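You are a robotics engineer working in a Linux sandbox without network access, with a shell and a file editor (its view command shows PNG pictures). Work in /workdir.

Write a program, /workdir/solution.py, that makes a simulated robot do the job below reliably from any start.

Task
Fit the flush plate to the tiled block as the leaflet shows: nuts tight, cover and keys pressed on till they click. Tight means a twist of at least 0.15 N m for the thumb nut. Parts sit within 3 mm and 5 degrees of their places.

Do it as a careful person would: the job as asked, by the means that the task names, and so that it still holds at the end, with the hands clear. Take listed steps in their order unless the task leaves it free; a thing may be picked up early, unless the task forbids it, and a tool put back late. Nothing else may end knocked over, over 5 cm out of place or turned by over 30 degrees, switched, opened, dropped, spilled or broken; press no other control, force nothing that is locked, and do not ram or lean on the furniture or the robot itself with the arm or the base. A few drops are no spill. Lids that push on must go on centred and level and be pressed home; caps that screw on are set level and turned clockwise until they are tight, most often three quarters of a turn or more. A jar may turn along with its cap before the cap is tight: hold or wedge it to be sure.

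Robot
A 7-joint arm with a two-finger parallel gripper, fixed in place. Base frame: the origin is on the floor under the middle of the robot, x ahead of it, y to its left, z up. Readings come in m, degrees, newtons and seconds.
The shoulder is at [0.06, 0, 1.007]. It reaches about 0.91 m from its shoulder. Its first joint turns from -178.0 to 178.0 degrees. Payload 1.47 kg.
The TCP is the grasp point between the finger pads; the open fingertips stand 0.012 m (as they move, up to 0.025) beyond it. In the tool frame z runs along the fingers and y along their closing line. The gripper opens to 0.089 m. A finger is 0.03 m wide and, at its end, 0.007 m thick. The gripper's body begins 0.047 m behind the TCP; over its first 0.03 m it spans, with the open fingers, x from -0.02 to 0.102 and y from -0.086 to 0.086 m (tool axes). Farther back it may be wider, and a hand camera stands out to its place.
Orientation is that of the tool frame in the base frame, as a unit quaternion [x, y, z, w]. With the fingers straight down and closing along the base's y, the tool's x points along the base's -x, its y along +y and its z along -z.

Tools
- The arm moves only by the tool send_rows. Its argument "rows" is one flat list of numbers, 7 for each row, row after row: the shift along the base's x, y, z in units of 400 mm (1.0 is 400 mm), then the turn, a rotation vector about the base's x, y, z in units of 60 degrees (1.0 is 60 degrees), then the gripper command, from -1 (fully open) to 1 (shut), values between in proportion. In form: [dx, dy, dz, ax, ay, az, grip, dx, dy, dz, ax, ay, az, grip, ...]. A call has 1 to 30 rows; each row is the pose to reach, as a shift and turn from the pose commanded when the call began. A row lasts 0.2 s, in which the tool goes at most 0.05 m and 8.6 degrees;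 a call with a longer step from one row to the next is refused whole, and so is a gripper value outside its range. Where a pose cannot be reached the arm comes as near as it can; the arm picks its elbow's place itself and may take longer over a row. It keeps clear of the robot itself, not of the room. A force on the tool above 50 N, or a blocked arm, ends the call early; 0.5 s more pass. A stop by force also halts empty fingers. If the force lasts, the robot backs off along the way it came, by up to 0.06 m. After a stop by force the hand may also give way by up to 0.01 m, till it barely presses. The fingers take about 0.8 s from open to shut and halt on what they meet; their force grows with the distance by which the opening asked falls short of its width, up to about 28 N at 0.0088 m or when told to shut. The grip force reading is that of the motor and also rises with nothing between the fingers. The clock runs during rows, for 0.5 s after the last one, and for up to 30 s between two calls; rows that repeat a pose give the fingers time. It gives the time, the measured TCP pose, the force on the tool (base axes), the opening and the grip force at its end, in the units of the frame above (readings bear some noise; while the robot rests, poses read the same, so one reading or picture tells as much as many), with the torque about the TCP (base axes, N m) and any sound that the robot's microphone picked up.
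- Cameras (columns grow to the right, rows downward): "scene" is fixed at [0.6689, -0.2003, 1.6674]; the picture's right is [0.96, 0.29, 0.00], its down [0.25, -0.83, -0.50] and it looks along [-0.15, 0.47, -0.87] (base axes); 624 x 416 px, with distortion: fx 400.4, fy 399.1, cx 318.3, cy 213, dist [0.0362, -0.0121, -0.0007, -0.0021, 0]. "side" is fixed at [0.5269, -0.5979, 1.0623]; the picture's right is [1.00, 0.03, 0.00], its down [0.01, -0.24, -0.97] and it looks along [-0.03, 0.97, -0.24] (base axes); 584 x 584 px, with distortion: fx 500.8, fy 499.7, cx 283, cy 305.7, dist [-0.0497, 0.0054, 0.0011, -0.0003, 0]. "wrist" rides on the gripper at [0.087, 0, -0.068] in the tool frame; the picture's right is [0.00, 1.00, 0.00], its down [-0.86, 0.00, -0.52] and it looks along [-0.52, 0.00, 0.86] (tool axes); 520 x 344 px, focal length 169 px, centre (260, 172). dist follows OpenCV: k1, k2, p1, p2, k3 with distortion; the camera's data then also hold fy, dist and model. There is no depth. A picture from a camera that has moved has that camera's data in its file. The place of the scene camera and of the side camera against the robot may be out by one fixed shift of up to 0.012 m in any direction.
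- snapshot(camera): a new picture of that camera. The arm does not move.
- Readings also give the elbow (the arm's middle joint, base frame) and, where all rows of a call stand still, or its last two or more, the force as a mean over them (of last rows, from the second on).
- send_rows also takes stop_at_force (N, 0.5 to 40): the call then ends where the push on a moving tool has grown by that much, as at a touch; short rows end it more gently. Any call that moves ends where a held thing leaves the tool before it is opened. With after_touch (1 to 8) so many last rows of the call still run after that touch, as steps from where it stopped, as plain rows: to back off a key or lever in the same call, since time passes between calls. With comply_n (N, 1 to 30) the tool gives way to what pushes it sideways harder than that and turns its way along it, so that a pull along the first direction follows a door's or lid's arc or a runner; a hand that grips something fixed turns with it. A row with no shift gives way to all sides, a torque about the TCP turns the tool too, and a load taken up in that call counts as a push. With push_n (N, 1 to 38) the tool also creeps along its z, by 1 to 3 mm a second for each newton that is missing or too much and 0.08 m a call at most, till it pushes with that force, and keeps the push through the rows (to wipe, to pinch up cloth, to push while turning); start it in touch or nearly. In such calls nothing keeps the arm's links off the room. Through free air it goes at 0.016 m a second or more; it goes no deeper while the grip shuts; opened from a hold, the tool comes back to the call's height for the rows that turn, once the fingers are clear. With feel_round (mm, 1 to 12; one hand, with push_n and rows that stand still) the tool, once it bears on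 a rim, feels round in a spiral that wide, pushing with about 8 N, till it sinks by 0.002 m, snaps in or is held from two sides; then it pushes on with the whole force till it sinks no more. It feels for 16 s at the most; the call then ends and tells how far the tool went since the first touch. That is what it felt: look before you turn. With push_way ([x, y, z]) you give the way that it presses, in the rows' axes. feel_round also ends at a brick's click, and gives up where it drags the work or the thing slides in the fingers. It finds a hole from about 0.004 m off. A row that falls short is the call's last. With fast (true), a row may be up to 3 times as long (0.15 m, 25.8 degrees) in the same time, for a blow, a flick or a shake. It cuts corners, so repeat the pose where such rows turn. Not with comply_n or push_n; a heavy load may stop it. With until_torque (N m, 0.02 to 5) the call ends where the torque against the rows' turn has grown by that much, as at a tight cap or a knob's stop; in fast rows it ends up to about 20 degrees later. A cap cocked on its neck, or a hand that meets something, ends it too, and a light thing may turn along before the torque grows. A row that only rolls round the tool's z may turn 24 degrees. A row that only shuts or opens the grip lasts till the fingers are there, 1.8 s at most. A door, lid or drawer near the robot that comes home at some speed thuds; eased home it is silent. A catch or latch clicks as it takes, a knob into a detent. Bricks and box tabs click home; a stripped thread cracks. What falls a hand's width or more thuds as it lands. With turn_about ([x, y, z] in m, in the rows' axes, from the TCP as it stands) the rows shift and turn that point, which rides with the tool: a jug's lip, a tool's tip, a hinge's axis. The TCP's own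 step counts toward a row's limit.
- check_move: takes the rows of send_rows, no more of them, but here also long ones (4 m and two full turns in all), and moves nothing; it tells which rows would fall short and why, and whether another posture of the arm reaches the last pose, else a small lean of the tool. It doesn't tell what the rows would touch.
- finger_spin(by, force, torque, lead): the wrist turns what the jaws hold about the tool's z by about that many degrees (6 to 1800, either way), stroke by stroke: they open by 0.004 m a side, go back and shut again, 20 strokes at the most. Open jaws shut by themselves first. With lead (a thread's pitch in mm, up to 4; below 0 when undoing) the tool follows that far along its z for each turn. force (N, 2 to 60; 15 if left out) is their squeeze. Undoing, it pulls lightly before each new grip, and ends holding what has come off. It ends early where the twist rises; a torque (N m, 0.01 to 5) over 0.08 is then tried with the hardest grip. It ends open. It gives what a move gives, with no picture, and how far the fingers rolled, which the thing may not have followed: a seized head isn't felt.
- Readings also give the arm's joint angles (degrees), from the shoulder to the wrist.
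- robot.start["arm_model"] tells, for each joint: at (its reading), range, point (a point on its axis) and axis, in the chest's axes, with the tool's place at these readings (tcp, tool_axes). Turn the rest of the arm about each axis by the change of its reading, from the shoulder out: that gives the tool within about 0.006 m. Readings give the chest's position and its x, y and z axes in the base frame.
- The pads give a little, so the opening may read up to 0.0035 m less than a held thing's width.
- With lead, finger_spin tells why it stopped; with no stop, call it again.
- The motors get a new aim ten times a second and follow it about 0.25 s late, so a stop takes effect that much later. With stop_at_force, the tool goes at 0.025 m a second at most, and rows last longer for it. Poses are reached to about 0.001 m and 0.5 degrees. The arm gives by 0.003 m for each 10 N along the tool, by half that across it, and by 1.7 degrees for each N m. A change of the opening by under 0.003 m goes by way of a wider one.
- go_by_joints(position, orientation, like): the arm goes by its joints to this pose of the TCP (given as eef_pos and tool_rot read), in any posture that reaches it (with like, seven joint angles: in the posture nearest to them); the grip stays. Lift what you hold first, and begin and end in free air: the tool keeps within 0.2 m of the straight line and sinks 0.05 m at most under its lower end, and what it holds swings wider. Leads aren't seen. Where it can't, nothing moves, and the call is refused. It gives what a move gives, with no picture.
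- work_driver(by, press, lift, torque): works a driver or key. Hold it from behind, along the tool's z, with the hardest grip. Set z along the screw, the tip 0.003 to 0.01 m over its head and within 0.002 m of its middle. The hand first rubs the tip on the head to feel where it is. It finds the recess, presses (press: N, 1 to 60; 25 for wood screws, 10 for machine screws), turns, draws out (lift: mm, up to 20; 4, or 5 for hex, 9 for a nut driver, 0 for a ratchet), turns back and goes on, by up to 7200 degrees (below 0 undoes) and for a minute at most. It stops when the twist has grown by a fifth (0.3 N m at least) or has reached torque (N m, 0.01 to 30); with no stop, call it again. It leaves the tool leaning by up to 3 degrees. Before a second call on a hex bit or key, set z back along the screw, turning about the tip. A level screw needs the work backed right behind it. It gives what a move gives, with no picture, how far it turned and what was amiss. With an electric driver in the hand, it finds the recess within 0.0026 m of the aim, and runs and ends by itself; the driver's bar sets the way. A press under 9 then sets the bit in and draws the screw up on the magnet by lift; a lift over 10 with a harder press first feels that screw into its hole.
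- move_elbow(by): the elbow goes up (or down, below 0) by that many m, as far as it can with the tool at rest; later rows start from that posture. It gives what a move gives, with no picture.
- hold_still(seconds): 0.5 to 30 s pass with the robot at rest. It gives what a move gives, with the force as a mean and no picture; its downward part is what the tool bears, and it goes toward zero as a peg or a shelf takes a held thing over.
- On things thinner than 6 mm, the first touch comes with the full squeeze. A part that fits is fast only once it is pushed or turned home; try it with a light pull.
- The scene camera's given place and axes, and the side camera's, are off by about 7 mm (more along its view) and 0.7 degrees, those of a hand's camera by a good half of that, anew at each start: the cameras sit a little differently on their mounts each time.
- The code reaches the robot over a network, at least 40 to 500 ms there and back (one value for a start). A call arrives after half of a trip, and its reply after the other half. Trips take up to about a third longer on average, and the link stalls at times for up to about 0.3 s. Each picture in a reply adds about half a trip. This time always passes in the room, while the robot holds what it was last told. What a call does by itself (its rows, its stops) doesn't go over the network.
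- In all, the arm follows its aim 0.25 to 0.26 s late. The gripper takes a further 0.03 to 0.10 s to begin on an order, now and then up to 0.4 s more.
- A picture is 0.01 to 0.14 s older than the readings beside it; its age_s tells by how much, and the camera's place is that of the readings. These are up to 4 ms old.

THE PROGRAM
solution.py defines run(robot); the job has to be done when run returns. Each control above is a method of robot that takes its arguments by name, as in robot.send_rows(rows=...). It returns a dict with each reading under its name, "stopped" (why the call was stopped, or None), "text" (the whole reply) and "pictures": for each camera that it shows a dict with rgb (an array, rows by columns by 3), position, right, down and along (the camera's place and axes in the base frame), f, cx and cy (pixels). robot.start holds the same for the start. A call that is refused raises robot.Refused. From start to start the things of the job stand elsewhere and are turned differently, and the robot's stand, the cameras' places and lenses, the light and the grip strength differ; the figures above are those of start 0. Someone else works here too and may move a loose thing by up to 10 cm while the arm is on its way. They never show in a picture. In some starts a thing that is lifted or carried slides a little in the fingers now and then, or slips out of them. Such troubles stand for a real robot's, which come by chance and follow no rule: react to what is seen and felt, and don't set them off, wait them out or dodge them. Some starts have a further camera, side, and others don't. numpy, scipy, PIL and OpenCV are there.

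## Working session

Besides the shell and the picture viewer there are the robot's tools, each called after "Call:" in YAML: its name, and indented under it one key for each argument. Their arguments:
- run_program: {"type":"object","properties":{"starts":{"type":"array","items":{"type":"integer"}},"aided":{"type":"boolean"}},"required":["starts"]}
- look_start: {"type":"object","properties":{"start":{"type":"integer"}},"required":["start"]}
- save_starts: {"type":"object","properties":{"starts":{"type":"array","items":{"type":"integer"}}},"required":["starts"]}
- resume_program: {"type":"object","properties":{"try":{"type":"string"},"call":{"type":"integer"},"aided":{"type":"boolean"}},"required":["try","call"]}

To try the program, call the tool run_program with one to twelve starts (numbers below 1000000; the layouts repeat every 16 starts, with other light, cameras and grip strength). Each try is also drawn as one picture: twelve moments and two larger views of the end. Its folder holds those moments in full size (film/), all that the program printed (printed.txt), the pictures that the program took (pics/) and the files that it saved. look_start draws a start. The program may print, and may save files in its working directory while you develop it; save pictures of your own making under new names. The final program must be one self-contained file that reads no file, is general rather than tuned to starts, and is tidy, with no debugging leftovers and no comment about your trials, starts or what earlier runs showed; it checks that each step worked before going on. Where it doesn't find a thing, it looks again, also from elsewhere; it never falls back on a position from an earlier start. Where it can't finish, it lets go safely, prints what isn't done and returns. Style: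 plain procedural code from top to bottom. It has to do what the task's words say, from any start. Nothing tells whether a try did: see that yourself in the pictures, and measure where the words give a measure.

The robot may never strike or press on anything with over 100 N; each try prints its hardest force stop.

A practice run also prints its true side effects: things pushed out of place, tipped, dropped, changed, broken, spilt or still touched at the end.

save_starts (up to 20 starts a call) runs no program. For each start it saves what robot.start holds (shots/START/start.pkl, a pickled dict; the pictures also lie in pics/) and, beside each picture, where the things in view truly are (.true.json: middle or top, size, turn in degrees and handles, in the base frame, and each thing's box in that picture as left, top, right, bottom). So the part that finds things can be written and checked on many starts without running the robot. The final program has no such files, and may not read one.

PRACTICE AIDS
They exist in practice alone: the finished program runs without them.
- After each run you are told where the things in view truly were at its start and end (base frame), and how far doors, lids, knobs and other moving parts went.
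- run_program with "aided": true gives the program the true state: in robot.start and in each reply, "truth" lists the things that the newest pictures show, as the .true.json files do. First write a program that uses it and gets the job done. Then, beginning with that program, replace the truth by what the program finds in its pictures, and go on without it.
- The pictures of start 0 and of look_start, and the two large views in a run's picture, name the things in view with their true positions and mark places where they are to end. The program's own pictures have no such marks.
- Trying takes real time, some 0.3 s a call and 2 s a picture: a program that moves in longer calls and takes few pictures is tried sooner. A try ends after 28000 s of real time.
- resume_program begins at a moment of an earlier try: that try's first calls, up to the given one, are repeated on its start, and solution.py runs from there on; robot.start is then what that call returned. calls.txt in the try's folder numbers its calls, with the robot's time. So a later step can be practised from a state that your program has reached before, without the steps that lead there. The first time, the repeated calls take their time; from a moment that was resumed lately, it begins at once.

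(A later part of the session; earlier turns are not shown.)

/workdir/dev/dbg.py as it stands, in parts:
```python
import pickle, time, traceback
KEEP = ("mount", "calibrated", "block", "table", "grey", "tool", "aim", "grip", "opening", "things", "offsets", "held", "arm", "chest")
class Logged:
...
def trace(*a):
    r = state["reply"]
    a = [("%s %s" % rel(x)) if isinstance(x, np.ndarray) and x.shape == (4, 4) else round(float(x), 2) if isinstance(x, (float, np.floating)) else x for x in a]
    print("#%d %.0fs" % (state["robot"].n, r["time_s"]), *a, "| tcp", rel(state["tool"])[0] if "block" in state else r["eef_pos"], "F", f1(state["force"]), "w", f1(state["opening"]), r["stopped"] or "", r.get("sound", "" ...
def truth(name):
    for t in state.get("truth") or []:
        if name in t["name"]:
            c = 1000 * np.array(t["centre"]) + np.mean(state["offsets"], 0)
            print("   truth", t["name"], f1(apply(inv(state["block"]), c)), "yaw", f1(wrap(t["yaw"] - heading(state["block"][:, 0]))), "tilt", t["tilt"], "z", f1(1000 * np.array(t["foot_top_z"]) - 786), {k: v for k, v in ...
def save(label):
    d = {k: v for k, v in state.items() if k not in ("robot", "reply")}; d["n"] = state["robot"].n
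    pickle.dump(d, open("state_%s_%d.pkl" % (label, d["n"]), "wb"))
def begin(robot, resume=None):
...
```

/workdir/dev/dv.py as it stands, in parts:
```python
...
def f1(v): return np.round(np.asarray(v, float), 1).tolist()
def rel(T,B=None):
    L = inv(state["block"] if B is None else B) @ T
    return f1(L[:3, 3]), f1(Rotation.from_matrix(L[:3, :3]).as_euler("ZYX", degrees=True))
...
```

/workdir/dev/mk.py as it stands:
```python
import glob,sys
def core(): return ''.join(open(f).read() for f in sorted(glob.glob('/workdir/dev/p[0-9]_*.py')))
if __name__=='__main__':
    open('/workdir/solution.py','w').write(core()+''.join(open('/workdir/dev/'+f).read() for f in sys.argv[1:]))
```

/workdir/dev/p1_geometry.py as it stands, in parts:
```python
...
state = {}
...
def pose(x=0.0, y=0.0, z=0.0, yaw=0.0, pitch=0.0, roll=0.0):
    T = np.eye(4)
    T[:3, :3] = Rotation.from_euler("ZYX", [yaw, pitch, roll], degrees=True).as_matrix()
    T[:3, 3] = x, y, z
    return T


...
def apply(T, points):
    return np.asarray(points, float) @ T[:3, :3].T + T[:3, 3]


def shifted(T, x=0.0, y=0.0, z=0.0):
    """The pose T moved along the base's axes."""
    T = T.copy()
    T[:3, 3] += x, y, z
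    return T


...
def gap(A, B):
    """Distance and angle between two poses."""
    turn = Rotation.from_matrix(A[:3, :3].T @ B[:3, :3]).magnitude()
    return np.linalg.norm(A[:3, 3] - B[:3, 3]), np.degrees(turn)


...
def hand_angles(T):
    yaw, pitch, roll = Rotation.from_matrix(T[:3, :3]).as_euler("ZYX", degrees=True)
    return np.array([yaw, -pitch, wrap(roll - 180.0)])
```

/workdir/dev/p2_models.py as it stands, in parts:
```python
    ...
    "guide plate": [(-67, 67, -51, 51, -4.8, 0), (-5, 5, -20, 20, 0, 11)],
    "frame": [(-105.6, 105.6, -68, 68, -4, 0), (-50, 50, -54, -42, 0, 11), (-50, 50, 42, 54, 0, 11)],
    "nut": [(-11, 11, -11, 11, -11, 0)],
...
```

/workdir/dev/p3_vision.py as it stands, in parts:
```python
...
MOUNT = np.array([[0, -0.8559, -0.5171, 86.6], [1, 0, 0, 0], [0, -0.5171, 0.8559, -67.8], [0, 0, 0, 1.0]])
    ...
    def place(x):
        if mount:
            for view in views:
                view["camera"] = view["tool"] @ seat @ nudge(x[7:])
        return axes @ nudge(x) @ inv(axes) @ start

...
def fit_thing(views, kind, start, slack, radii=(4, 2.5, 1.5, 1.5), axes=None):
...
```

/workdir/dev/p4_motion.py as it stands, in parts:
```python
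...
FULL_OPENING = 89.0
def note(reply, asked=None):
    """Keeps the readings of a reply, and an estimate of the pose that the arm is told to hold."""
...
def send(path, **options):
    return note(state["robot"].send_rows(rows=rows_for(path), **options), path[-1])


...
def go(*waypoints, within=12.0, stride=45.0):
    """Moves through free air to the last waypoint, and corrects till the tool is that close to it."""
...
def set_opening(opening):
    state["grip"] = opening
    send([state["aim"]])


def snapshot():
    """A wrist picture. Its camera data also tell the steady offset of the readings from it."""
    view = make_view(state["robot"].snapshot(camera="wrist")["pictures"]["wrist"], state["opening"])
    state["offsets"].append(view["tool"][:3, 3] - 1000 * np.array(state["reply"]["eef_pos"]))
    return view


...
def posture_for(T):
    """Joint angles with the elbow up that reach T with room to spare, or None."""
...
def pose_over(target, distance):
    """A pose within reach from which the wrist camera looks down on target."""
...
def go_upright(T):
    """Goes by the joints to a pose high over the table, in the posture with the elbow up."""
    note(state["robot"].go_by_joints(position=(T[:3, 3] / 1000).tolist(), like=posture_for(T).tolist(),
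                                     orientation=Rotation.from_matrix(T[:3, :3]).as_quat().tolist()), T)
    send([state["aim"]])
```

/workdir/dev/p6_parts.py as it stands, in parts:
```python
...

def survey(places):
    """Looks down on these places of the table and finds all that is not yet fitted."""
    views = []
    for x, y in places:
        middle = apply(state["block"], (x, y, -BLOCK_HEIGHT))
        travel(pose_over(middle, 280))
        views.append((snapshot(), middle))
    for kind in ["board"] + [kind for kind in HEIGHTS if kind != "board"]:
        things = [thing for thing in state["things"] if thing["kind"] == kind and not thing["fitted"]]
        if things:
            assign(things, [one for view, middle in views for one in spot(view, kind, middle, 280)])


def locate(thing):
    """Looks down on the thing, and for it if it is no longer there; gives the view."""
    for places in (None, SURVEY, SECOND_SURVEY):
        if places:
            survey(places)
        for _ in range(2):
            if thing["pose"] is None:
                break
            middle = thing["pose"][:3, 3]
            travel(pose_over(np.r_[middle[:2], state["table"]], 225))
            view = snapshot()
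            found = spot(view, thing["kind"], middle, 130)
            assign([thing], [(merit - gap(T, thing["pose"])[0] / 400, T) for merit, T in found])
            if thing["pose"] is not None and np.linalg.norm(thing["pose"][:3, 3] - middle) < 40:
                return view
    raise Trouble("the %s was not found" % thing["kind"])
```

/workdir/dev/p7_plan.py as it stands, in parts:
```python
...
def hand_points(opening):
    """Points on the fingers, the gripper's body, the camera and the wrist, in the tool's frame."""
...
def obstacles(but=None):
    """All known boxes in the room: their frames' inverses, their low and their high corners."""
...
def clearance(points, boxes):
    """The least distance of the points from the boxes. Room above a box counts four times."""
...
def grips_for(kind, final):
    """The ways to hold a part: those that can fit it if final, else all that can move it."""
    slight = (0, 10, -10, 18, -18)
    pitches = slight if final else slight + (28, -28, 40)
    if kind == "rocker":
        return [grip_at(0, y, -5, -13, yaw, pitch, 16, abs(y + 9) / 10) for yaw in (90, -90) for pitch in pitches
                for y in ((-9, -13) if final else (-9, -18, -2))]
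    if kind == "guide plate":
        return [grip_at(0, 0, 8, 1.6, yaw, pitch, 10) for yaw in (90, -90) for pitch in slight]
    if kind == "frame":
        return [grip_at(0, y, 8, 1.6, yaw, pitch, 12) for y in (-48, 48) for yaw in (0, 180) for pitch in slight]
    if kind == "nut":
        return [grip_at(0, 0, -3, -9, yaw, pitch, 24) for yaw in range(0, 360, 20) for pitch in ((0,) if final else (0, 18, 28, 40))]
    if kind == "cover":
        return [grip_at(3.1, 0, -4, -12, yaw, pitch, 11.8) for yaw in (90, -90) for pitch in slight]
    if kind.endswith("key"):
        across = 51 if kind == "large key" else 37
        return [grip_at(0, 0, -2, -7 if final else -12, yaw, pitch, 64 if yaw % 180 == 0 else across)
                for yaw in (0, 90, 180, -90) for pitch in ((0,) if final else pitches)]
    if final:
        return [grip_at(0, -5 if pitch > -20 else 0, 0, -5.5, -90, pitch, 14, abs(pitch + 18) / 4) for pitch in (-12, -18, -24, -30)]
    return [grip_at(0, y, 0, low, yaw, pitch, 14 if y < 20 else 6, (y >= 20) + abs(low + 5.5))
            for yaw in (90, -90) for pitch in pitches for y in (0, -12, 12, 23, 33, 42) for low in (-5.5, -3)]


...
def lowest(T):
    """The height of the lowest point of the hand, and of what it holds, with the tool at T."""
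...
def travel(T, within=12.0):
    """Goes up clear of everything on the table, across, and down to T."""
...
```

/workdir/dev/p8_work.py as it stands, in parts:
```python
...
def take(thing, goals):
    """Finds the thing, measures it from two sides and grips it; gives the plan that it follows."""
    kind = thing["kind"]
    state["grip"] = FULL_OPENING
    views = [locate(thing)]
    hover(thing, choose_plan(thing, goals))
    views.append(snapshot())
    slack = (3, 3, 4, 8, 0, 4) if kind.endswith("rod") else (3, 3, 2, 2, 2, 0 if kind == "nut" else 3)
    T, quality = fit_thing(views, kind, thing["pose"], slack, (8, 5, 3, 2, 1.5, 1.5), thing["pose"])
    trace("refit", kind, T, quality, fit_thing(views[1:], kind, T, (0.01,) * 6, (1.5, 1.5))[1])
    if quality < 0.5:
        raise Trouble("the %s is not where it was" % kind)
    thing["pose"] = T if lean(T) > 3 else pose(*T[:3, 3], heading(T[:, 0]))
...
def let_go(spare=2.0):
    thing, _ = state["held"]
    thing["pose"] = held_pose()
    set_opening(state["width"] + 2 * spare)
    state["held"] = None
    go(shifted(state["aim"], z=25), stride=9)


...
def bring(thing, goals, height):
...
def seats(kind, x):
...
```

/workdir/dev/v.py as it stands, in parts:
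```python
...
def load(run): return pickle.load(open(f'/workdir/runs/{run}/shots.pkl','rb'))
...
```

```bash
cd /workdir/dev; python3 - <<'EOF'
s=open('dbg.py').read()
s=s.replace('KEEP = (','_print = print\ndef print(*a, **k): _print(*a, file=open("trace.txt", "a"))\nKEEP = (')
s=s.replace('r["stopped"] or "", r.get("sound", ""), flush=True)','(r["stopped"] or "")[:40], r.get("sound", ""))')
open('dbg.py','w').write(s)
for f,a,b in (('p7_plan.py','for y in (-48, 48)','for y in (-49, 49)'),('p2_models.py','(-50, 50, -54, -42, 0, 11), (-50, 50, 42, 54, 0, 11)','(-50, 50, -55, -43, 0, 11), (-50, 50, 43, 55, 0, 11)')):
    s=open(f).read(); assert a in s; open(f,'w').write(s.replace(a,b))
EOF
head -42 ../runs/012_start16/printed.txt | cut -c1-230; ls ../runs/012_start16
cat > x5.py <<'EOF'
def run(robot):
    begin(robot, "012_start16/state_done_117.pkl"); robot = state["robot"]
    t = sorted([t for t in state["things"] if t["kind"] == "nut"], key=lambda t: np.linalg.norm(t["pose"][:2, 3]))[0]
    state["tag"] = "nut"
    bring(t, seats("nut", 82), 14); save("low")
    snapshot(); truth("nut")
    for k in range(3):
        r = note(robot.finger_spin(by=720, force=15, torque=0.25, lead=1.0)); trace("spin", r["text"][:60], r["torque"]); save("spin")
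        snapshot(); truth("nut")
EOF
python3 mk.py dbg.py x5.py
```

```text
#13 18s block q 0.96 | tcp [2.3, -12.3, 72.5] F [-0.1, -0.3, -0.2] w 88.7  
board ([-296.6, -7.9, -37.2], [177.2, 0.0, 0.0])
board ([295.3, -20.3, -37.2], [180.0, 0.0, 0.0])
holder ([380.0, -65.2, -10.1], [-180.0, 0.0, 0.0])
rocker ([-200.6, -53.5, -24.2], [-97.8, 0.0, 0.0])
rocker ([-92.1, -158.4, -30.0], [-105.2, 0.0, 0.0])
guide plate ([-358.3, -86.2, -35.5], [177.2, 0.0, 0.0])
frame ([-294.0, 54.0, -36.2], [177.2, 0.0, 0.0])
nut ([168.9, -188.2, -35.0], [45.0, 0.0, 0.0])
nut ([444.3, 47.0, -35.0], [45.0, 0.0, 0.0])
red rod ([488.8, -99.1, -39.1], [-4.0, 0.0, 0.0])
blue rod ([465.2, -174.1, -39.0], [-127.2, 0.0, 0.0])
cover ([294.8, 39.9, -16.5], [0.0, 0.0, 0.0])
large key ([50.7, -161.2, -30.0], [99.4, 0.0, 0.0])
small key ([366.8, -123.7, -24.1], [126.3, 0.0, 0.0])
#25 52s refit rocker [-200.7, -53.7, -24.9] [-97.9, 0.0, -0.1] 0.97 0.98 | tcp [-212.1, -51.9, 14.7] F [0.0, -0.8, 0.0] w 28.1  
#25 52s plan {'width': 16, 'cost': np.float64(10.121563095580457), 'spare': 6, 'final': True} [90.0, -0.0, 0.0] [-0.0, -13.0, 12.0] [-26.0, 10.5, -10.0] [-0.0, 0.0, 0.0] | tcp [-212.1, -51.9, 14.7] F [0.0, -0.8, 0.0] w 28.1  
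#30 57s down [-213.6, -51.9, -12.9] [-7.9, 0.0, 180.0] | tcp [-212.6, -51.1, -13.1] F [-0.4, -0.2, 0.7] w 28.1  
#31 58s shut | tcp [-212.5, -51.2, -13.3] F [0.3, -0.3, -0.0] w 16.1  
#33 59s hold [-200.0, -51.9, -12.1] [-97.4, -0.0, -0.2] q 0.86 d [-0.1, -0.1, -0.0] [0.0, -0.1, -0.1] | tcp [-212.0, -50.4, -1.3] F [0.4, 0.7, 0.3] w 16.1  
#36 64s hold [-26.2, 10.2, 17.8] [0.3, 0.0, 0.2] q 0.93 d [0.3, 0.0, -0.9] [-0.0, 0.3, -0.1] | tcp [-25.9, -2.1, 28.9] F [0.3, 0.5, -0.7] w 16.1  
#41 68s over [-26.0, 9.2, 12.8] [0.2, 0.0, -0.1] | tcp [-25.9, -2.8, 24.3] F [-0.3, 0.3, -1.1] w 16.1  
#42 70s lowered [-25.8, 11.0, -5.9] [0.2, 0.0, 0.0] | tcp [-25.8, -1.1, 5.6] F [0.3, -0.6, 0.4] w 16.1 stopped in row 7: the force on the tool changed by as much as was asked; the commanded pose now lies on the row's line, as far 
#45 73s placed [-25.4, 11.2, -9.4] [1.1, 0.4, 1.1] 1.0 | tcp [-25.9, -0.5, 32.1] F [0.2, -0.1, -0.4] w 20.3  
   truth rocker [-25.2, 10.6, -18.1] yaw 1.0 tilt 0 z [-26.0, -10.0] {}
   truth rocker [-92.5, -158.3, -38.1] yaw -105.0 tilt 0 z [-46.0, -30.0] {}
   truth rocker board [-296.8, -7.6, -42.1] yaw -3.0 tilt 0 z [-46.0, -37.0] {}
#49 79s refit rocker [-92.4, -158.6, -30.3] [-105.2, -0.2, 0.8] 0.98 0.99 | tcp [-105.5, -155.2, 9.1] F [0.1, -0.3, 0.8] w 28.0  
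#49 79s plan {'width': 16, 'cost': np.float64(10.09041636453146), 'spare': 6, 'final': True} [90.0, -0.0, 0.0] [-0.0, -13.0, 12.0] [26.0, 10.5, -10.0] [-0.0, 0.0, 0.0] | tcp [-105.5, -155.2, 9.1] F [0.1, -0.3, 0.8] w 28.0  
#52 83s down [-104.9, -155.2, -18.3] [-15.2, 0.0, 180.0] | tcp [-104.2, -155.9, -18.9] F [-0.5, 0.0, 0.1] w 28.0  
#53 84s shut | tcp [-104.2, -155.8, -18.8] F [0.0, -0.0, 0.1] w 15.8  
#55 85s hold [-92.2, -158.8, -17.6] [-105.1, 0.1, -0.3] q 0.90 d [-0.0, -0.0, 0.5] [-0.0, -0.4, -0.1] | tcp [-104.0, -155.6, -5.4] F [0.1, -0.9, 0.8] w 15.8  
#58 90s hold [24.9, 11.0, 19.2] [-0.4, 0.1, 0.4] q 0.88 d [0.6, 0.0, -0.6] [0.0, 0.4, 0.0] | tcp [25.0, -1.7, 30.1] F [0.1, 0.0, -0.4] w 15.8  
#63 94s over [26.4, 10.4, 11.4] [-0.4, 0.0, -0.0] | tcp [26.3, -1.8, 22.9] F [-0.1, -0.1, 0.3] w 15.8  
#64 96s lowered [26.8, 9.7, -10.2] [-0.4, 0.0, -0.0] | tcp [26.7, -2.5, 1.3] F [-0.6, 0.3, 2.6] w 15.8  
#67 98s placed [26.6, 10.2, -10.3] [-0.2, 0.1, 0.2] 1.0 | tcp [26.0, -2.1, 25.4] F [0.3, 0.1, 0.1] w 20.1  
   truth rocker [-25.3, 10.6, -18.2] yaw 1.0 tilt 0 z [-26.0, -10.0] {}
   truth rocker [26.4, 9.9, -18.2] yaw -0.0 tilt 0 z [-26.0, -10.0] {}
   truth rocker board [-296.8, -7.7, -42.2] yaw -3.0 tilt 0 z [-46.0, -37.0] {}
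#72 105s refit guide plate [-358.6, -86.3, -36.1] [177.2, -0.2, -0.1] 1.0 1.0 | tcp [-357.8, -86.2, 20.1] F [-0.1, 0.1, -0.3] w 22.4  
#72 105s plan {'width': 10, 'cost': np.float64(8.168531518299323), 'spare': 6, 'final': True} [-90.0, -0.0, 0.0] [0.0, 0.0, 26.5] [0.0, 0.0, 0.0] [180.0, 0.0, 0.0] | tcp [-357.8, -86.2, 20.1] F [-0.1, 0.1, -0.3] w 22.4  
#77 110s down [-358.6, -86.3, -9.6] [87.2, 0.0, 180.0] | tcp [-358.3, -86.5, -9.9] F [0.3, 0.1, -0.3] w 22.2  
calls.txt
film
film.png
log.txt
pics
printed.txt
shots.pkl
solution.py
state_done_117.pkl
state_done_44.pkl
state_done_66.pkl
state_done_90.pkl
state_low_115.pkl
state_low_42.pkl
state_low_64.pkl
state_low_88.pkl
```

Call:
resume_program:
  try: "012_start16"
  call: 117
  aided: true

```text
start 16: the program ran to its end; ended at 324 s after 30 calls; force stops 0; side effects: none; picture: runs/013_start16/film.png
truly, at the start (base frame, m): rocker middle [0.312, 0.517, 0.754], turned -143.0 degrees; push rod middle [0.778, 0.007, 0.747], turned -49.0 degrees; rocker middle [0.314, 0.367, 0.748], turned -150.0 degrees; push rod middle [0.7, -0.053, 0.747], turned -172.0 degrees; guide plate middle [0.177, 0.606, 0.754], turned -48.0 degrees; mounting frame middle [0.322, 0.659, 0.753], turned -48.0 degrees; thumb nut middle [0.839, 0.133, 0.745], turned -125.0 degrees; thumb nut middle [0.478, 0.161, 0.745], turned -78.0 degrees; cover plate middle [0.728, 0.233, 0.758], turned -45.0 degrees; large flush key middle [0.413, 0.263, 0.748], turned -126.0 degrees; small flush key middle [0.664, 0.067, 0.754], turned 81.0 degrees; rocker board middle [0.276, 0.618, 0.744], turned -48.0 degrees; tiled block middle [0.491, 0.414, 0.769], turned -45.0 degrees
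truly, at the end (base frame, m): rocker middle [0.481, 0.439, 0.768], turned -44.0 degrees; push rod middle [0.778, 0.007, 0.747], turned -49.0 degrees; rocker middle [0.517, 0.402, 0.768], turned -45.0 degrees; push rod middle [0.7, -0.053, 0.747], turned -172.0 degrees; guide plate middle [0.492, 0.413, 0.789], turned -45.0 degrees; mounting frame middle [0.49, 0.414, 0.793], turned 135.0 degrees; thumb nut middle [0.839, 0.133, 0.745], turned -125.0 degrees; thumb nut middle [0.549, 0.356, 0.795], turned -88.0 degrees; cover plate middle [0.728, 0.233, 0.758], turned -45.0 degrees; large flush key middle [0.413, 0.263, 0.748], turned -126.0 degrees; small flush key middle [0.664, 0.067, 0.754], turned 81.0 degrees; tiled block middle [0.491, 0.414, 0.769], turned -45.0 degrees; key board middle [0.686, 0.191, 0.758], turned -45.0 degrees; flush plate leaflet middle [0.676, 0.655, 0.873], turned -48.0 degrees; rocker board middle [0.276, 0.618, 0.744], turned -48.0 degrees
```

```bash
cd /workdir/runs; d=$(ls -d 013*); cut -c1-250 $d/trace.txt; grep -A1 finger_spin $d/log.txt | cut -c1-1200
```

```text
#121 160s refit nut [168.9, -188.0, -34.9] [45.0, -0.4, 0.7] 0.94 1.0 | tcp [169.8, -187.3, 8.3] F [0.3, -0.6, 0.1] w 35.3  
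#121 160s plan {'width': 24, 'cost': np.float64(8.059063367383484), 'spare': 6, 'final': True} [40.0, -0.0, 0.0] [-0.0, 0.0, 15.9] [82.0, 0.0, 15.0] [30.0, 0.0, 0.0] | tcp [169.8, -187.3, 8.3] F [0.3, -0.6, 0.1] w 35.3  
#128 167s down [168.9, -188.0, -18.9] [85.0, 0.0, 180.0] | tcp [169.7, -188.5, -18.8] F [0.6, 0.2, -0.5] w 35.3  
#129 168s shut | tcp [169.8, -188.3, -18.7] F [-0.2, -0.0, 0.0] w 22.7  
#131 169s hold [169.3, -188.8, -22.2] [45.0, -1.1, 0.7] q 1.00 d [-0.6, 0.0, 0.5] [-0.0, 1.2, 0.0] | tcp [169.0, -188.4, -6.0] F [-0.5, -0.4, 0.3] w 22.7  
#134 173s hold [81.5, -1.6, 34.0] [29.8, -0.3, 0.8] q 1.00 d [-0.6, 0.0, 0.5] [0.0, 0.7, -0.0] | tcp [81.6, -1.0, 50.9] F [-0.6, -0.2, -0.4] w 22.7  
#139 177s over [81.9, 0.3, 29.9] [30.3, -0.1, -0.1] | tcp [81.8, 0.1, 46.0] F [0.2, -0.3, -0.1] w 22.7  
#140 178s lowered [82.1, 0.3, 21.0] [30.3, -0.1, -0.1] | tcp [82.0, 0.2, 37.1] F [0.5, 0.4, 0.6] w 22.4 stopped in row 4: the force on the tool  
   truth thumb nut [444.3, 47.2, -41.2] yaw -80.0 tilt 0 z [-46.0, -35.0] {}
   truth thumb nut [81.5, -0.1, 14.8] yaw -44.0 tilt 0 z [10.0, 21.0] {}
#142 226s spin time_s: 226.5
eef_pos: [0.5491, 0.3559, 0.8225]
tool_rot: [0 [0.02, 0.0, -0.03] | tcp [81.7, -0.1, 36.3] F [0.0, 0.1, -0.1] w 34.4  
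   truth thumb nut [444.3, 47.2, -41.2] yaw -80.0 tilt 0 z [-46.0, -35.0] {}
   truth thumb nut [81.5, -0.1, 12.8] yaw -43.0 tilt 0 z [8.0, 19.0] {}
#144 275s spin time_s: 275.0
eef_pos: [0.5497, 0.3563, 0.8211]
tool_rot: [0 [-0.01, 0.03, 0.0] | tcp [81.8, 0.6, 34.9] F [-0.1, 0.3, -0.3] w 34.4  
   truth thumb nut [444.3, 47.1, -41.2] yaw -80.0 tilt 0 z [-46.0, -35.0] {}
   truth thumb nut [81.5, -0.1, 10.8] yaw -43.0 tilt 0 z [6.0, 17.0] {}
#146 324s spin time_s: 323.6
eef_pos: [0.5486, 0.3563, 0.8199]
tool_rot: [0 [0.02, 0.02, -0.04] | tcp [81.0, -0.1, 33.7] F [0.1, -0.1, 0.1] w 34.4  
   truth thumb nut [444.3, 47.1, -41.2] yaw -80.0 tilt 0 z [-46.0, -35.0] {}
   truth thumb nut [81.5, -0.1, 8.8] yaw -43.0 tilt 0 z [4.0, 15.0] {}
#142 finger_spin {'by': 720, 'force': 15, 'torque': 0.25, 'lead': 1.0} [nut]
   time_s: 226.5 | eef_pos: [0.5491, 0.3559, 0.8225] | tool_rot: [0.977, 0.214, 0.002, 0.01] | force: [-0.4, 0.3, 0.2] | mean force: [0.0, 0.08, -0.12] | torque: [0.02, 0.0, -0.03] | width: 0.0344 | grasp_force: 0.3 | joint angles: [25.2, 35.9, 13.8, 92.2, -11.3, 53.5, 18.6] | elbow: [0.2459, 0.1023, 1.2135] | chest position: [-0.0, 0.0, 1.0071] | chest axes: [[1.0, 0.0, 0.0], [0.0, 1.0, 0.0], [0.0, 0.0, 1.0]] | fingers rolled: 720.0 | strokes: 6
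--
#144 finger_spin {'by': 720, 'force': 15, 'torque': 0.25, 'lead': 1.0} [nut]
   time_s: 275.0 | eef_pos: [0.5497, 0.3563, 0.8211] | tool_rot: [0.977, 0.212, 0.005, 0.013] | force: [0.0, -0.6, 1.1] | mean force: [-0.12, 0.26, -0.27] | torque: [-0.01, 0.03, 0.0] | width: 0.0344 | grasp_force: 0.2 | joint angles: [27.8, 35.7, 10.7, 92.4, -9.8, 52.9, 18.0] | elbow: [0.245, 0.1048, 1.2154] | chest position: [-0.0, 0.0, 1.0071] | chest axes: [[1.0, 0.0, 0.0], [0.0, 1.0, 0.0], [0.0, 0.0, 1.0]] | fingers rolled: 720.0 | strokes: 6
--
#146 finger_spin {'by': 720, 'force': 15, 'torque': 0.25, 'lead': 1.0} [nut]
   time_s: 323.6 | eef_pos: [0.5486, 0.3563, 0.8199] | tool_rot: [0.977, 0.211, 0.01, 0.018] | force: [-0.3, -0.3, 0.7] | mean force: [0.07, -0.1, 0.07] | torque: [0.02, 0.02, -0.04] | width: 0.0344 | grasp_force: 0.0 | joint angles: [29.2, 35.3, 9.4, 93.2, -9.9, 52.1, 18.6] | elbow: [0.24, 0.1122, 1.2169] | chest position: [-0.0, 0.0, 1.0071] | chest axes: [[1.0, 0.0, 0.0], [0.0, 1.0, 0.0], [0.0, 0.0, 1.0]] | fingers rolled: 720.0 | strokes: 6
```

```bash
cd /workdir/dev; ls ../runs/013_start16 | grep state; tail -3 ../runs/013_start16/calls.txt; cat > x5.py <<'EOF'
def run(robot):
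    begin(robot, "013_start16/state_spin_146.pkl"); robot = state["robot"]
    state["grip"]=34
    r = note(robot.finger_spin(by=720, force=15, torque=0.25, lead=1.0)); trace("spin", r["torque"]); save("spin")
    snapshot(); truth("nut")
    set_opening(0); trace("shut", state["reply"]["torque"])
    for tq in (0.1, 0.2, 0.3):
        A = state["aim"]
        r = send([A @ pose(yaw=2 * k) for k in range(1, 16)], until_torque=tq); trace("twist", tq, r["torque"], gap(A, state["tool"])[1])
        r = note(robot.hold_still(seconds=0.5)); trace("held", r["torque"])
        snapshot(); truth("nut")
        set_opening(32); set_opening(0)
    set_opening(32); save("open")
EOF
python3 mk.py dbg.py x5.py
```

```text
state_low_140.pkl
state_spin_142.pkl
state_spin_144.pkl
state_spin_146.pkl
145 275.1 s snapshot
146 323.6 s finger_spin
147 323.6 s snapshot
```

Call:
resume_program:
  try: "013_start16"
  call: 146
  aided: true

```text
start 16: the program ran to its end; ended at 351 s after 19 calls; force stops 0; side effects: none; picture: runs/014_start16/film.png
truly, at the start (base frame, m): rocker middle [0.312, 0.517, 0.754], turned -143.0 degrees; push rod middle [0.778, 0.007, 0.747], turned -49.0 degrees; rocker middle [0.314, 0.367, 0.748], turned -150.0 degrees; push rod middle [0.7, -0.053, 0.747], turned -172.0 degrees; guide plate middle [0.177, 0.606, 0.754], turned -48.0 degrees; mounting frame middle [0.322, 0.659, 0.753], turned -48.0 degrees; thumb nut middle [0.839, 0.133, 0.745], turned -125.0 degrees; thumb nut middle [0.478, 0.161, 0.745], turned -78.0 degrees; cover plate middle [0.728, 0.233, 0.758], turned -45.0 degrees; large flush key middle [0.413, 0.263, 0.748], turned -126.0 degrees; small flush key middle [0.664, 0.067, 0.754], turned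 81.0 degrees; rocker board middle [0.276, 0.618, 0.744], turned -48.0 degrees; tiled block middle [0.491, 0.414, 0.769], turned -45.0 degrees
truly, at the end (base frame, m): push rod middle [0.778, 0.007, 0.747], turned -49.0 degrees; push rod middle [0.7, -0.053, 0.747], turned -172.0 degrees; guide plate middle [0.492, 0.413, 0.789], turned -45.0 degrees; mounting frame middle [0.49, 0.414, 0.793], turned 135.0 degrees; thumb nut middle [0.839, 0.133, 0.745], turned -125.0 degrees; thumb nut middle [0.549, 0.356, 0.795], turned -111.0 degrees; cover plate middle [0.728, 0.233, 0.758], turned -45.0 degrees; large flush key middle [0.413, 0.263, 0.748], turned -126.0 degrees; small flush key middle [0.664, 0.067, 0.754], turned 81.0 degrees; tiled block middle [0.491, 0.414, 0.769], turned -45.0 degrees; key board middle [0.686, 0.191, 0.758], turned -45.0 degrees; flush plate leaflet middle [0.676, 0.655, 0.873], turned -48.0 degrees; rocker board middle [0.276, 0.618, 0.744], turned -48.0 degrees
```

```bash
cd /workdir/runs; d=$(ls -d 014*); grep -v "444\." $d/trace.txt | cut -c1-250; grep -A1 -E "finger_spin|until" $d/log.txt | sed 's/joint angles.*chest axes//' | cut -c1-700
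```

```text
#147 336s spin [-0.01, -0.02, -0.02] | tcp [80.9, -0.4, 33.7] F [-0.1, -0.2, 0.2] w 34.2 the twist at the wrist rose to the torqu 
   truth thumb nut [81.5, -0.1, 8.8] yaw -65.0 tilt 0 z [4.0, 15.0] {}
#149 337s shut [-0.03, 0.05, 0.01] | tcp [80.9, -0.3, 33.8] F [-0.0, 0.2, -0.1] w 22.0  
#150 338s twist 0.1 [0.24, -0.02, -0.14] 0.49 | tcp [81.0, -0.4, 33.8] F [0.3, -0.3, -0.2] w 22.6 stopped in row 2: the torque grew by the 
#151 339s held [-0.08, 0.0, -0.07] | tcp [80.9, -0.3, 33.8] F [-0.0, -0.3, 0.3] w 22.6  
   truth thumb nut [81.5, -0.1, 8.8] yaw -65.0 tilt 0 z [4.0, 15.0] {}
#155 342s twist 0.2 [0.12, 0.04, -0.11] 0.52 | tcp [80.9, -0.6, 33.8] F [0.3, 0.3, 0.2] w 22.6 stopped in row 2: the torque grew by the 
#156 343s held [0.12, -0.06, -0.1] | tcp [80.9, -0.6, 33.8] F [-0.3, -0.2, 0.2] w 21.9  
   truth thumb nut [81.5, -0.1, 8.8] yaw -65.0 tilt 0 z [4.0, 15.0] {}
#160 347s twist 0.3 [0.06, 0.01, -0.17] 1.51 | tcp [81.1, -0.4, 33.8] F [0.9, 0.1, -0.4] w 22.3 stopped in row 3: the torque grew by the 
#161 348s held [-0.01, -0.02, 0.04] | tcp [81.1, -0.3, 33.7] F [0.7, 0.1, 0.2] w 22.3  
   truth thumb nut [81.5, -0.1, 8.8] yaw -66.0 tilt 0 z [4.0, 15.0] {}
#147 finger_spin {'by': 720, 'force': 15, 'torque': 0.25, 'lead': 1.0} [nut]
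   time_s: 335.8 | eef_pos: [0.5484, 0.3562, 0.8199] | tool_rot: [1.0, 0.023, 0.013, 0.015] | force: [-0.4, -0.1, 0.4] | mean force: [-0.08, -0.15, 0.18] | torque: [-0.01, -0.02, -0.02] | width: 0.0342 | grasp_force: 0.1 | : [[1.0, 0.0, 0.0], [0.0, 1.0, 0.0], [0.0, 0.0, 1.0]] | fingers rolled: 2.0 | strokes: 2 | stopped: the twist at the wrist rose to the torque asked for
--
#150 send_rows {'rows': 15, 'until_torque': 0.1} [nut]
   time_s: 338.1 | eef_pos: [0.5484, 0.3561, 0.82] | tool_rot: [1.0, 0.019, 0.012, 0.014] | force: [0.3, -0.3, -0.2] | torque: [0.24, -0.02, -0.14] | width: 0.0226 | grasp_force: 28.5 | : [[1.0, 0.0, 0.0], [0.0, 1.0, 0.0], [0.0, 0.0, 1.0]] | stopped in row 2: the torque grew by the amount asked; the commanded pose is now the measured one
--
#155 send_rows {'rows': 15, 'until_torque': 0.2} [nut]
   time_s: 342.4 | eef_pos: [0.5482, 0.3561, 0.82] | tool_rot: [1.0, 0.016, 0.013, 0.013] | force: [0.3, 0.3, 0.2] | torque: [0.12, 0.04, -0.11] | width: 0.0226 | grasp_force: 28.0 | : [[1.0, 0.0, 0.0], [0.0, 1.0, 0.0], [0.0, 0.0, 1.0]] | stopped in row 2: the torque grew by the amount asked; the commanded pose is now the measured one
--
#160 send_rows {'rows': 15, 'until_torque': 0.3} [nut]
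   time_s: 346.7 | eef_pos: [0.5485, 0.356, 0.82] | tool_rot: [1.0, 0.005, 0.012, 0.011] | force: [0.9, 0.1, -0.4] | torque: [0.06, 0.01, -0.17] | width: 0.0223 | grasp_force: 27.7 | : [[1.0, 0.0, 0.0], [0.0, 1.0, 0.0], [0.0, 0.0, 1.0]] | stopped in row 3: the torque grew by the amount asked; the commanded pose is now the measured one
```

```bash
cd /workdir/dev; ls ../runs/014_start16 | grep state; tail -2 ../runs/014_start16/calls.txt; cat > x5.py <<'EOF'
def run(robot):
    begin(robot, "014_start16/state_open_162.pkl"); robot = state["robot"]
    t = state["held"][0]; state["held"] = None; t["pose"] = state["block"] @ pose(82, 0, 15); t["fitted"] = True
    go(shifted(state["aim"], z=25), stride=9)
    for i, x in ((9, -26), (10, 26)):
        t = state["things"][i]; state["tag"] = t["kind"]
        bring(t, seats(t["kind"], x), 25); save("low")
        snapshot(); truth("rod")
        let_go(3); t["fitted"] = True; save("done")
        v = snapshot(); trace("placed", *fit_thing([v], t["kind"], t["pose"], (2, 2, 2, 2, 0, 2))); truth("rod")
EOF
python3 mk.py dbg.py x5.py
```

```text
state_open_165.pkl
state_spin_147.pkl
164 350.1 s send_rows
165 351.1 s send_rows
```

Call:
resume_program:
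  try: "014_start16"
  call: 162
  aided: true

```text
start 16: the program crashed; ended at 348 s after 0 calls; force stops 0; side effects: flush nut is still touched; picture: runs/015_start16/film.png
truly, at the start (base frame, m): rocker middle [0.312, 0.517, 0.754], turned -143.0 degrees; push rod middle [0.778, 0.007, 0.747], turned -49.0 degrees; rocker middle [0.314, 0.367, 0.748], turned -150.0 degrees; push rod middle [0.7, -0.053, 0.747], turned -172.0 degrees; guide plate middle [0.177, 0.606, 0.754], turned -48.0 degrees; mounting frame middle [0.322, 0.659, 0.753], turned -48.0 degrees; thumb nut middle [0.839, 0.133, 0.745], turned -125.0 degrees; thumb nut middle [0.478, 0.161, 0.745], turned -78.0 degrees; cover plate middle [0.728, 0.233, 0.758], turned -45.0 degrees; large flush key middle [0.413, 0.263, 0.748], turned -126.0 degrees; small flush key middle [0.664, 0.067, 0.754], turned 81.0 degrees; rocker board middle [0.276, 0.618, 0.744], turned -48.0 degrees; tiled block middle [0.491, 0.414, 0.769], turned -45.0 degrees
truly, at the end (base frame, m): push rod middle [0.778, 0.007, 0.747], turned -49.0 degrees; push rod middle [0.7, -0.053, 0.747], turned -172.0 degrees; guide plate middle [0.492, 0.413, 0.789], turned -45.0 degrees; mounting frame middle [0.49, 0.414, 0.793], turned 135.0 degrees; thumb nut middle [0.839, 0.133, 0.745], turned -125.0 degrees; thumb nut middle [0.549, 0.356, 0.795], turned -111.0 degrees; cover plate middle [0.728, 0.233, 0.758], turned -45.0 degrees; large flush key middle [0.413, 0.263, 0.748], turned -126.0 degrees; small flush key middle [0.664, 0.067, 0.754], turned 81.0 degrees; tiled block middle [0.491, 0.414, 0.769], turned -45.0 degrees; key board middle [0.686, 0.191, 0.758], turned -45.0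 degrees; flush plate leaflet middle [0.676, 0.655, 0.873], turned -48.0 degrees; rocker board middle [0.276, 0.618, 0.744], turned -48.0 degrees
Traceback (most recent call last):
  File "solution.py", line 1008, in run
    begin(robot, "014_start16/state_open_162.pkl"); robot = state["robot"]
    ~~~~~^^^^^^^^^^^^^^^^^^^^^^^^^^^^^^^^^^^^^^^^^
  File "solution.py", line 1002, in begin
    state.update(pickle.load(open("/workdir/runs/" + resume, "rb")), robot=robot); robot.n = state["n"]
                             ~~~~^^^^^^^^^^^^^^^^^^^^^^^^^^^^^^^^^
FileNotFoundError: [Errno 2] No such file or directory: '/workdir/runs/014_start16/state_open_162.pkl'
```

```bash
cd /workdir/runs; d=$(ls -d 015*); cut -c1-220 $d/trace.txt
```

```text
cut: 015_start16/trace.txt: No such file or directory
```

```bash
cd /workdir/dev; sed -i 's/state_open_162/state_open_165/' x5.py; python3 mk.py dbg.py x5.py; wc -l p?_*.py
```

```text
   85 p1_geometry.py
   86 p2_models.py
  208 p3_vision.py
  144 p4_motion.py
   54 p5_find.py
  102 p6_parts.py
  163 p7_plan.py
  113 p8_work.py
  955 total
```

Call:
resume_program:
  try: "014_start16"
  call: 165
  aided: true

```text
start 16: the program crashed; ended at 393 s after 31 calls; force stops 0; side effects: none; picture: runs/016_start16/film.png
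truly, at the start (base frame, m): rocker middle [0.312, 0.517, 0.754], turned -143.0 degrees; push rod middle [0.778, 0.007, 0.747], turned -49.0 degrees; rocker middle [0.314, 0.367, 0.748], turned -150.0 degrees; push rod middle [0.7, -0.053, 0.747], turned -172.0 degrees; guide plate middle [0.177, 0.606, 0.754], turned -48.0 degrees; mounting frame middle [0.322, 0.659, 0.753], turned -48.0 degrees; thumb nut middle [0.839, 0.133, 0.745], turned -125.0 degrees; thumb nut middle [0.478, 0.161, 0.745], turned -78.0 degrees; cover plate middle [0.728, 0.233, 0.758], turned -45.0 degrees; large flush key middle [0.413, 0.263, 0.748], turned -126.0 degrees; small flush key middle [0.664, 0.067, 0.754], turned 81.0 degrees; rocker board middle [0.276, 0.618, 0.744], turned -48.0 degrees; tiled block middle [0.491, 0.414, 0.769], turned -45.0 degrees
truly, at the end (base frame, m): push rod middle [0.473, 0.432, 0.779], turned 75.0 degrees; push rod middle [0.7, -0.053, 0.747], turned -172.0 degrees; guide plate middle [0.491, 0.414, 0.789], turned -45.0 degrees; mounting frame middle [0.49, 0.414, 0.793], turned 135.0 degrees; thumb nut middle [0.839, 0.133, 0.745], turned -125.0 degrees; thumb nut middle [0.549, 0.356, 0.795], turned -111.0 degrees; cover plate middle [0.728, 0.233, 0.758], turned -45.0 degrees; large flush key middle [0.413, 0.263, 0.748], turned -126.0 degrees; small flush key middle [0.664, 0.067, 0.754], turned 81.0 degrees; key board middle [0.686, 0.191, 0.758], turned -45.0 degrees; blue pyjama top middle [1.006, 0.158, 0.769], its own corners (two of the hem, then the upper outer ends) [[1.055, 0.178, 0.742], [1.004, 0.136, 0.741], [0.961, 0.083, 0.741], [1.026, 0.231, 0.741]], the middle of its top edge [0.957, 0.13, 0.762], 20% lying open
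Traceback (most recent call last):
  File "solution.py", line 1013, in run
    bring(t, seats(t["kind"], x), 25); save("low")
    ~~~~~^^^^^^^^^^^^^^^^^^^^^^^^^^^^
  File "solution.py", line 929, in bring
    plan = take(thing, goals)
  File "solution.py", line 864, in take
    hover(thing, choose_plan(thing, goals))
    ~~~~~^^^^^^^^^^^^^^^^^^^^^^^^^^^^^^^^^^
  File "solution.py", line 856, in hover
    travel(target, within=2.5)
    ~~~~~~^^^^^^^^^^^^^^^^^^^^
  File "solution.py", line 840, in travel
    go(*[up][:int(gap(up, here)[0] > 1)], *across, *[T][:int(gap(over, T)[0] > 1)], within=within)
    ~~^^^^^^^^^^^^^^^^^^^^^^^^^^^^^^^^^^^^^^^^^^^^^^^^^^^^^^^^^^^^^^^^^^^^^^^^^^^^^^^^^^^^^^^^^^^^
  File "solution.py", line 442, in go
    raise Trouble("the arm did not get where it was sent (%s)" % (reply["stopped"] or "out of reach"))
<run_path>.Trouble: the arm did not get where it was sent (out of reach)
```

```bash
cd /workdir/runs; d=$(ls -d 016*); cut -c1-220 $d/trace.txt; ls $d | grep state
```

```text
#171 363s refit red rod [489.1, -99.0, -38.6] [-3.6, -0.0, -1.4] 0.91 0.89 | tcp [488.1, -105.0, 11.4] F [0.4, -0.7, 1.0] w 25.8  
#171 363s plan {'width': 14, 'cost': np.float64(14.199650295043188), 'spare': 6, 'final': True} [-90.0, -18.0, 0.0] [0.0, -6.0, 22.9] [-26.0, 0.0, 25.0] [130.0, 0.0, -90.0] | tcp [488.1, -105.0, 11.4] F [0.4, -0.7, 1.0] 
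#178 370s down [488.7, -105.0, -15.8] [-93.6, 18.0, -180.0] | tcp [488.5, -106.4, -15.5] F [0.5, 0.6, 0.0] w 25.8  
#179 371s shut | tcp [488.5, -106.5, -15.5] F [0.2, 0.1, -0.2] w 13.7  
#181 372s hold [488.6, -97.3, -27.9] [-3.7, 0.0, -0.3] q 0.78 d [-1.5, -0.1, 0.9] [0.1, 0.6, 0.2] | tcp [487.9, -106.4, -4.6] F [0.2, -0.7, 0.1] w 13.7  
#183 377s hold [-26.2, 1.3, 54.3] [130.0, -0.3, -90.5] q 0.75 d [-0.9, -0.1, 0.3] [0.0, 0.7, 0.1] | tcp [-43.8, -13.9, 62.5] F [0.0, -0.2, 0.4] w 13.7  
#188 382s over [-26.7, -0.6, 50.5] [130.0, -0.1, -89.8] | tcp [-44.4, -15.5, 58.0] F [1.7, -0.2, -0.4] w 13.7  
#189 384s lowered [-27.0, 0.2, 22.3] [130.0, -0.1, -89.8] | tcp [-44.8, -14.7, 29.8] F [-0.4, 0.1, -0.2] w 13.7  
   truth push rod [-26.7, 0.7, 8.9] yaw 120.0 tilt 1 z [-13.0, 30.0] {}
   truth push rod [477.4, -182.7, -39.1] yaw -127.0 tilt 91 z [-47.0, -31.0] {}
#193 386s placed [-26.8, -0.3, 21.5] [130.0, -0.6, -89.0] 0.65 | tcp [-43.7, -14.3, 55.3] F [1.1, -0.2, -0.8] w 19.7  
   truth push rod [-26.0, -0.0, -7.1] yaw 120.0 tilt 0 z [-28.0, 14.0] {}
   truth push rod [477.4, -182.7, -39.1] yaw -127.0 tilt 91 z [-47.0, -31.0] {}
state_done_192.pkl
state_low_189.pkl
```

```bash
cd /workdir/runs; d=$(ls -d 016*); tail -7 $d/log.txt | sed 's/chest position.*chest axes[^|]*//' | cut -c1-700; ls /workdir /workdir/runs/00[2-7]*/*.png /tmp/*.png | head -40
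```

```text
   time_s: 385.9 | eef_pos: [0.4504, 0.4344, 0.8414] | tool_rot: [0.809, -0.037, 0.586, 0.025] | force: [1.1, -0.2, -0.8] | torque: [0.01, 0.03, 0.02] | width: 0.0197 | grasp_force: 0.1 | joint angles: [92.9, 35.6, -29.5, 116.2, -85.3, 51.7, 146.4] | elbow: [0.074, 0.208, 1.2176] | joints allow a turn about the tool's z of: [30.0, -320.0] | 
#193 snapshot {'camera': 'wrist'} [red rod]
#194 send_rows {'rows': 13} [blue rod]
   time_s: 389.9 | eef_pos: [0.6611, -0.0363, 0.8633] | tool_rot: [0.963, -0.027, 0.268, 0.006] | force: [0.3, -0.3, 0.4] | torque: [0.04, 0.01, -0.02] | width: 0.0887 | grasp_force: 0.0 | joint angles: [20.8, 38.1, -41.1, 92.0, -129.1, -34.1, 138.8] | elbow: [0.2681, 0.0451, 1.2118] | joints allow a turn about the tool's z of: [50.0, -350.0] | 
#195 snapshot {'camera': 'wrist'} [blue rod]
#196 send_rows {'rows': 17} [blue rod]
   time_s: 393.2 | eef_pos: [0.6707, -0.0344, 0.8572] | tool_rot: [0.951, 0.286, 0.11, -0.033] | force: [0.2, 0.1, 0.2] | torque: [0.01, 0.01, -0.02] | width: 0.026 | grasp_force: 0.1 | joint angles: [1.2, 73.8, -53.1, 25.9, -119.3, -82.0, 126.5] | elbow: [0.3528, -0.0354, 1.0581] | out of reach, approached as far as the arm can: row 6 (row 6: the arm is stretched; short by 0.002 m and 4.0 degrees) | joints allow a turn about the tool's z of: [50.0, -300.0] | 
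/tmp/a.png
/tmp/b.png
/tmp/sc0.png
/tmp/sc1.png
/tmp/sc2.png
/tmp/sc3.png
/workdir/runs/003_start0/film.png
/workdir/runs/004_start0/film.png
/workdir/runs/005_start0/film.png
/workdir/runs/006_start0/film.png
/workdir/runs/007_start0/film.png

/workdir:
dev
pics
runs
shots
solution.py
start0
```

```bash
cd /workdir/dev; python3 - <<'EOF'
s=open('p6_parts.py').read()
s=s.replace('''        travel(pose_over(middle, 280))
        views.append((snapshot(), middle))''','''        views.append((look_down(middle, 280), middle))''')
s=s.replace('''            travel(pose_over(np.r_[middle[:2], state["table"]], 225))
            view = snapshot()''','''            view = look_down(middle, 225)''')
s=s.replace('''def survey(places):''','''def straighten_arm():
    """Brings the elbow and the wrist back to their middle if they have strayed far from it."""
    joints = state["reply"]["joint angles"]
    if abs(joints[2]) > 35 or abs(joints[4]) > 55:
        here = state["aim"]
        go(shifted(here, z=max(1, state["table"] + 160 - lowest(here))))
        go_upright(pose_over(np.r_[(here @ MOUNT)[:2, 3], state["table"]], 300))


def look_down(place, height):
    """A picture from that height over the table, with the hand empty."""
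    T = pose_over(np.r_[place[:2], state["table"]], height)
    state["grip"] = FULL_OPENING
    for _ in range(2):
        straighten_arm()
        if gap(state["aim"], T)[0] > 15:
            travel(T)
    return snapshot()


def survey(places):''')
open('p6_parts.py','w').write(s)
s=open('p8_work.py').read()
s=s.replace('''    state["grip"] = FULL_OPENING
    views = [locate(thing)]''','''    views = [locate(thing)]''')
open('p8_work.py','w').write(s)
EOF
cat > t9.py <<'EOF'
from dv import *
state.update(pickle.load(open('/workdir/runs/016_start16/state_low_189.pkl','rb')))
t=state['things'][9]; boxes=obstacles(t)
for g in grips_for('red rod',True):
    print(f1(hand_angles(g['pose'])),f1(g['pose'][:3,3]))
    for goal,e in seats('red rod',-26)[:5]:
        T=goal@g['pose']; j=posture_for(T)
        print('   ',rel(goal)[1][0],round(clearance(apply(T,hand_points(18)),boxes),1),None if j is None else j.round())
EOF
python3 t9.py
```

```text
[-90.0, -12.0, 0.0] [0.0, -7.9, 22.0]
    180.0 12.9 None
    -155.0 -7.5 None
    155.0 -7.5 None
    -130.0 -22.5 None
    130.0 -14.1 [ 69.  38.   0. 115. -99.  72. 152.]
[-90.0, -18.0, 0.0] [0.0, -6.0, 22.9]
    180.0 5.4 None
    -155.0 3.5 None
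    155.0 8.8 None
    -130.0 -5.1 [  26.   34.    0.  117.  100.   64. -150.]
    130.0 9.8 [ 67.  35.   0. 115. -96.  66. 149.]
[-90.0, -24.0, 0.0] [0.0, -1.4, 23.4]
    180.0 -4.9 None
    -155.0 -4.9 None
    155.0 -4.8 None
    -130.0 -4.9 [  28.   32.    0.  117.   97.   58. -147.]
    130.0 -4.9 [ 65.  33.   0. 115. -93.  60. 146.]
[-90.0, -30.0, 0.0] [0.0, -2.7, 23.6]
    180.0 -6.3 [ 47.  37.   0. 138.   3. -56.  -0.]
    -155.0 -6.4 None
    155.0 -6.3 None
    -130.0 -6.4 [  30.   30.    0.  117.   93.   52. -141.]
    130.0 -6.3 [ 63.  31.   0. 116. -89.  54. 141.]
```

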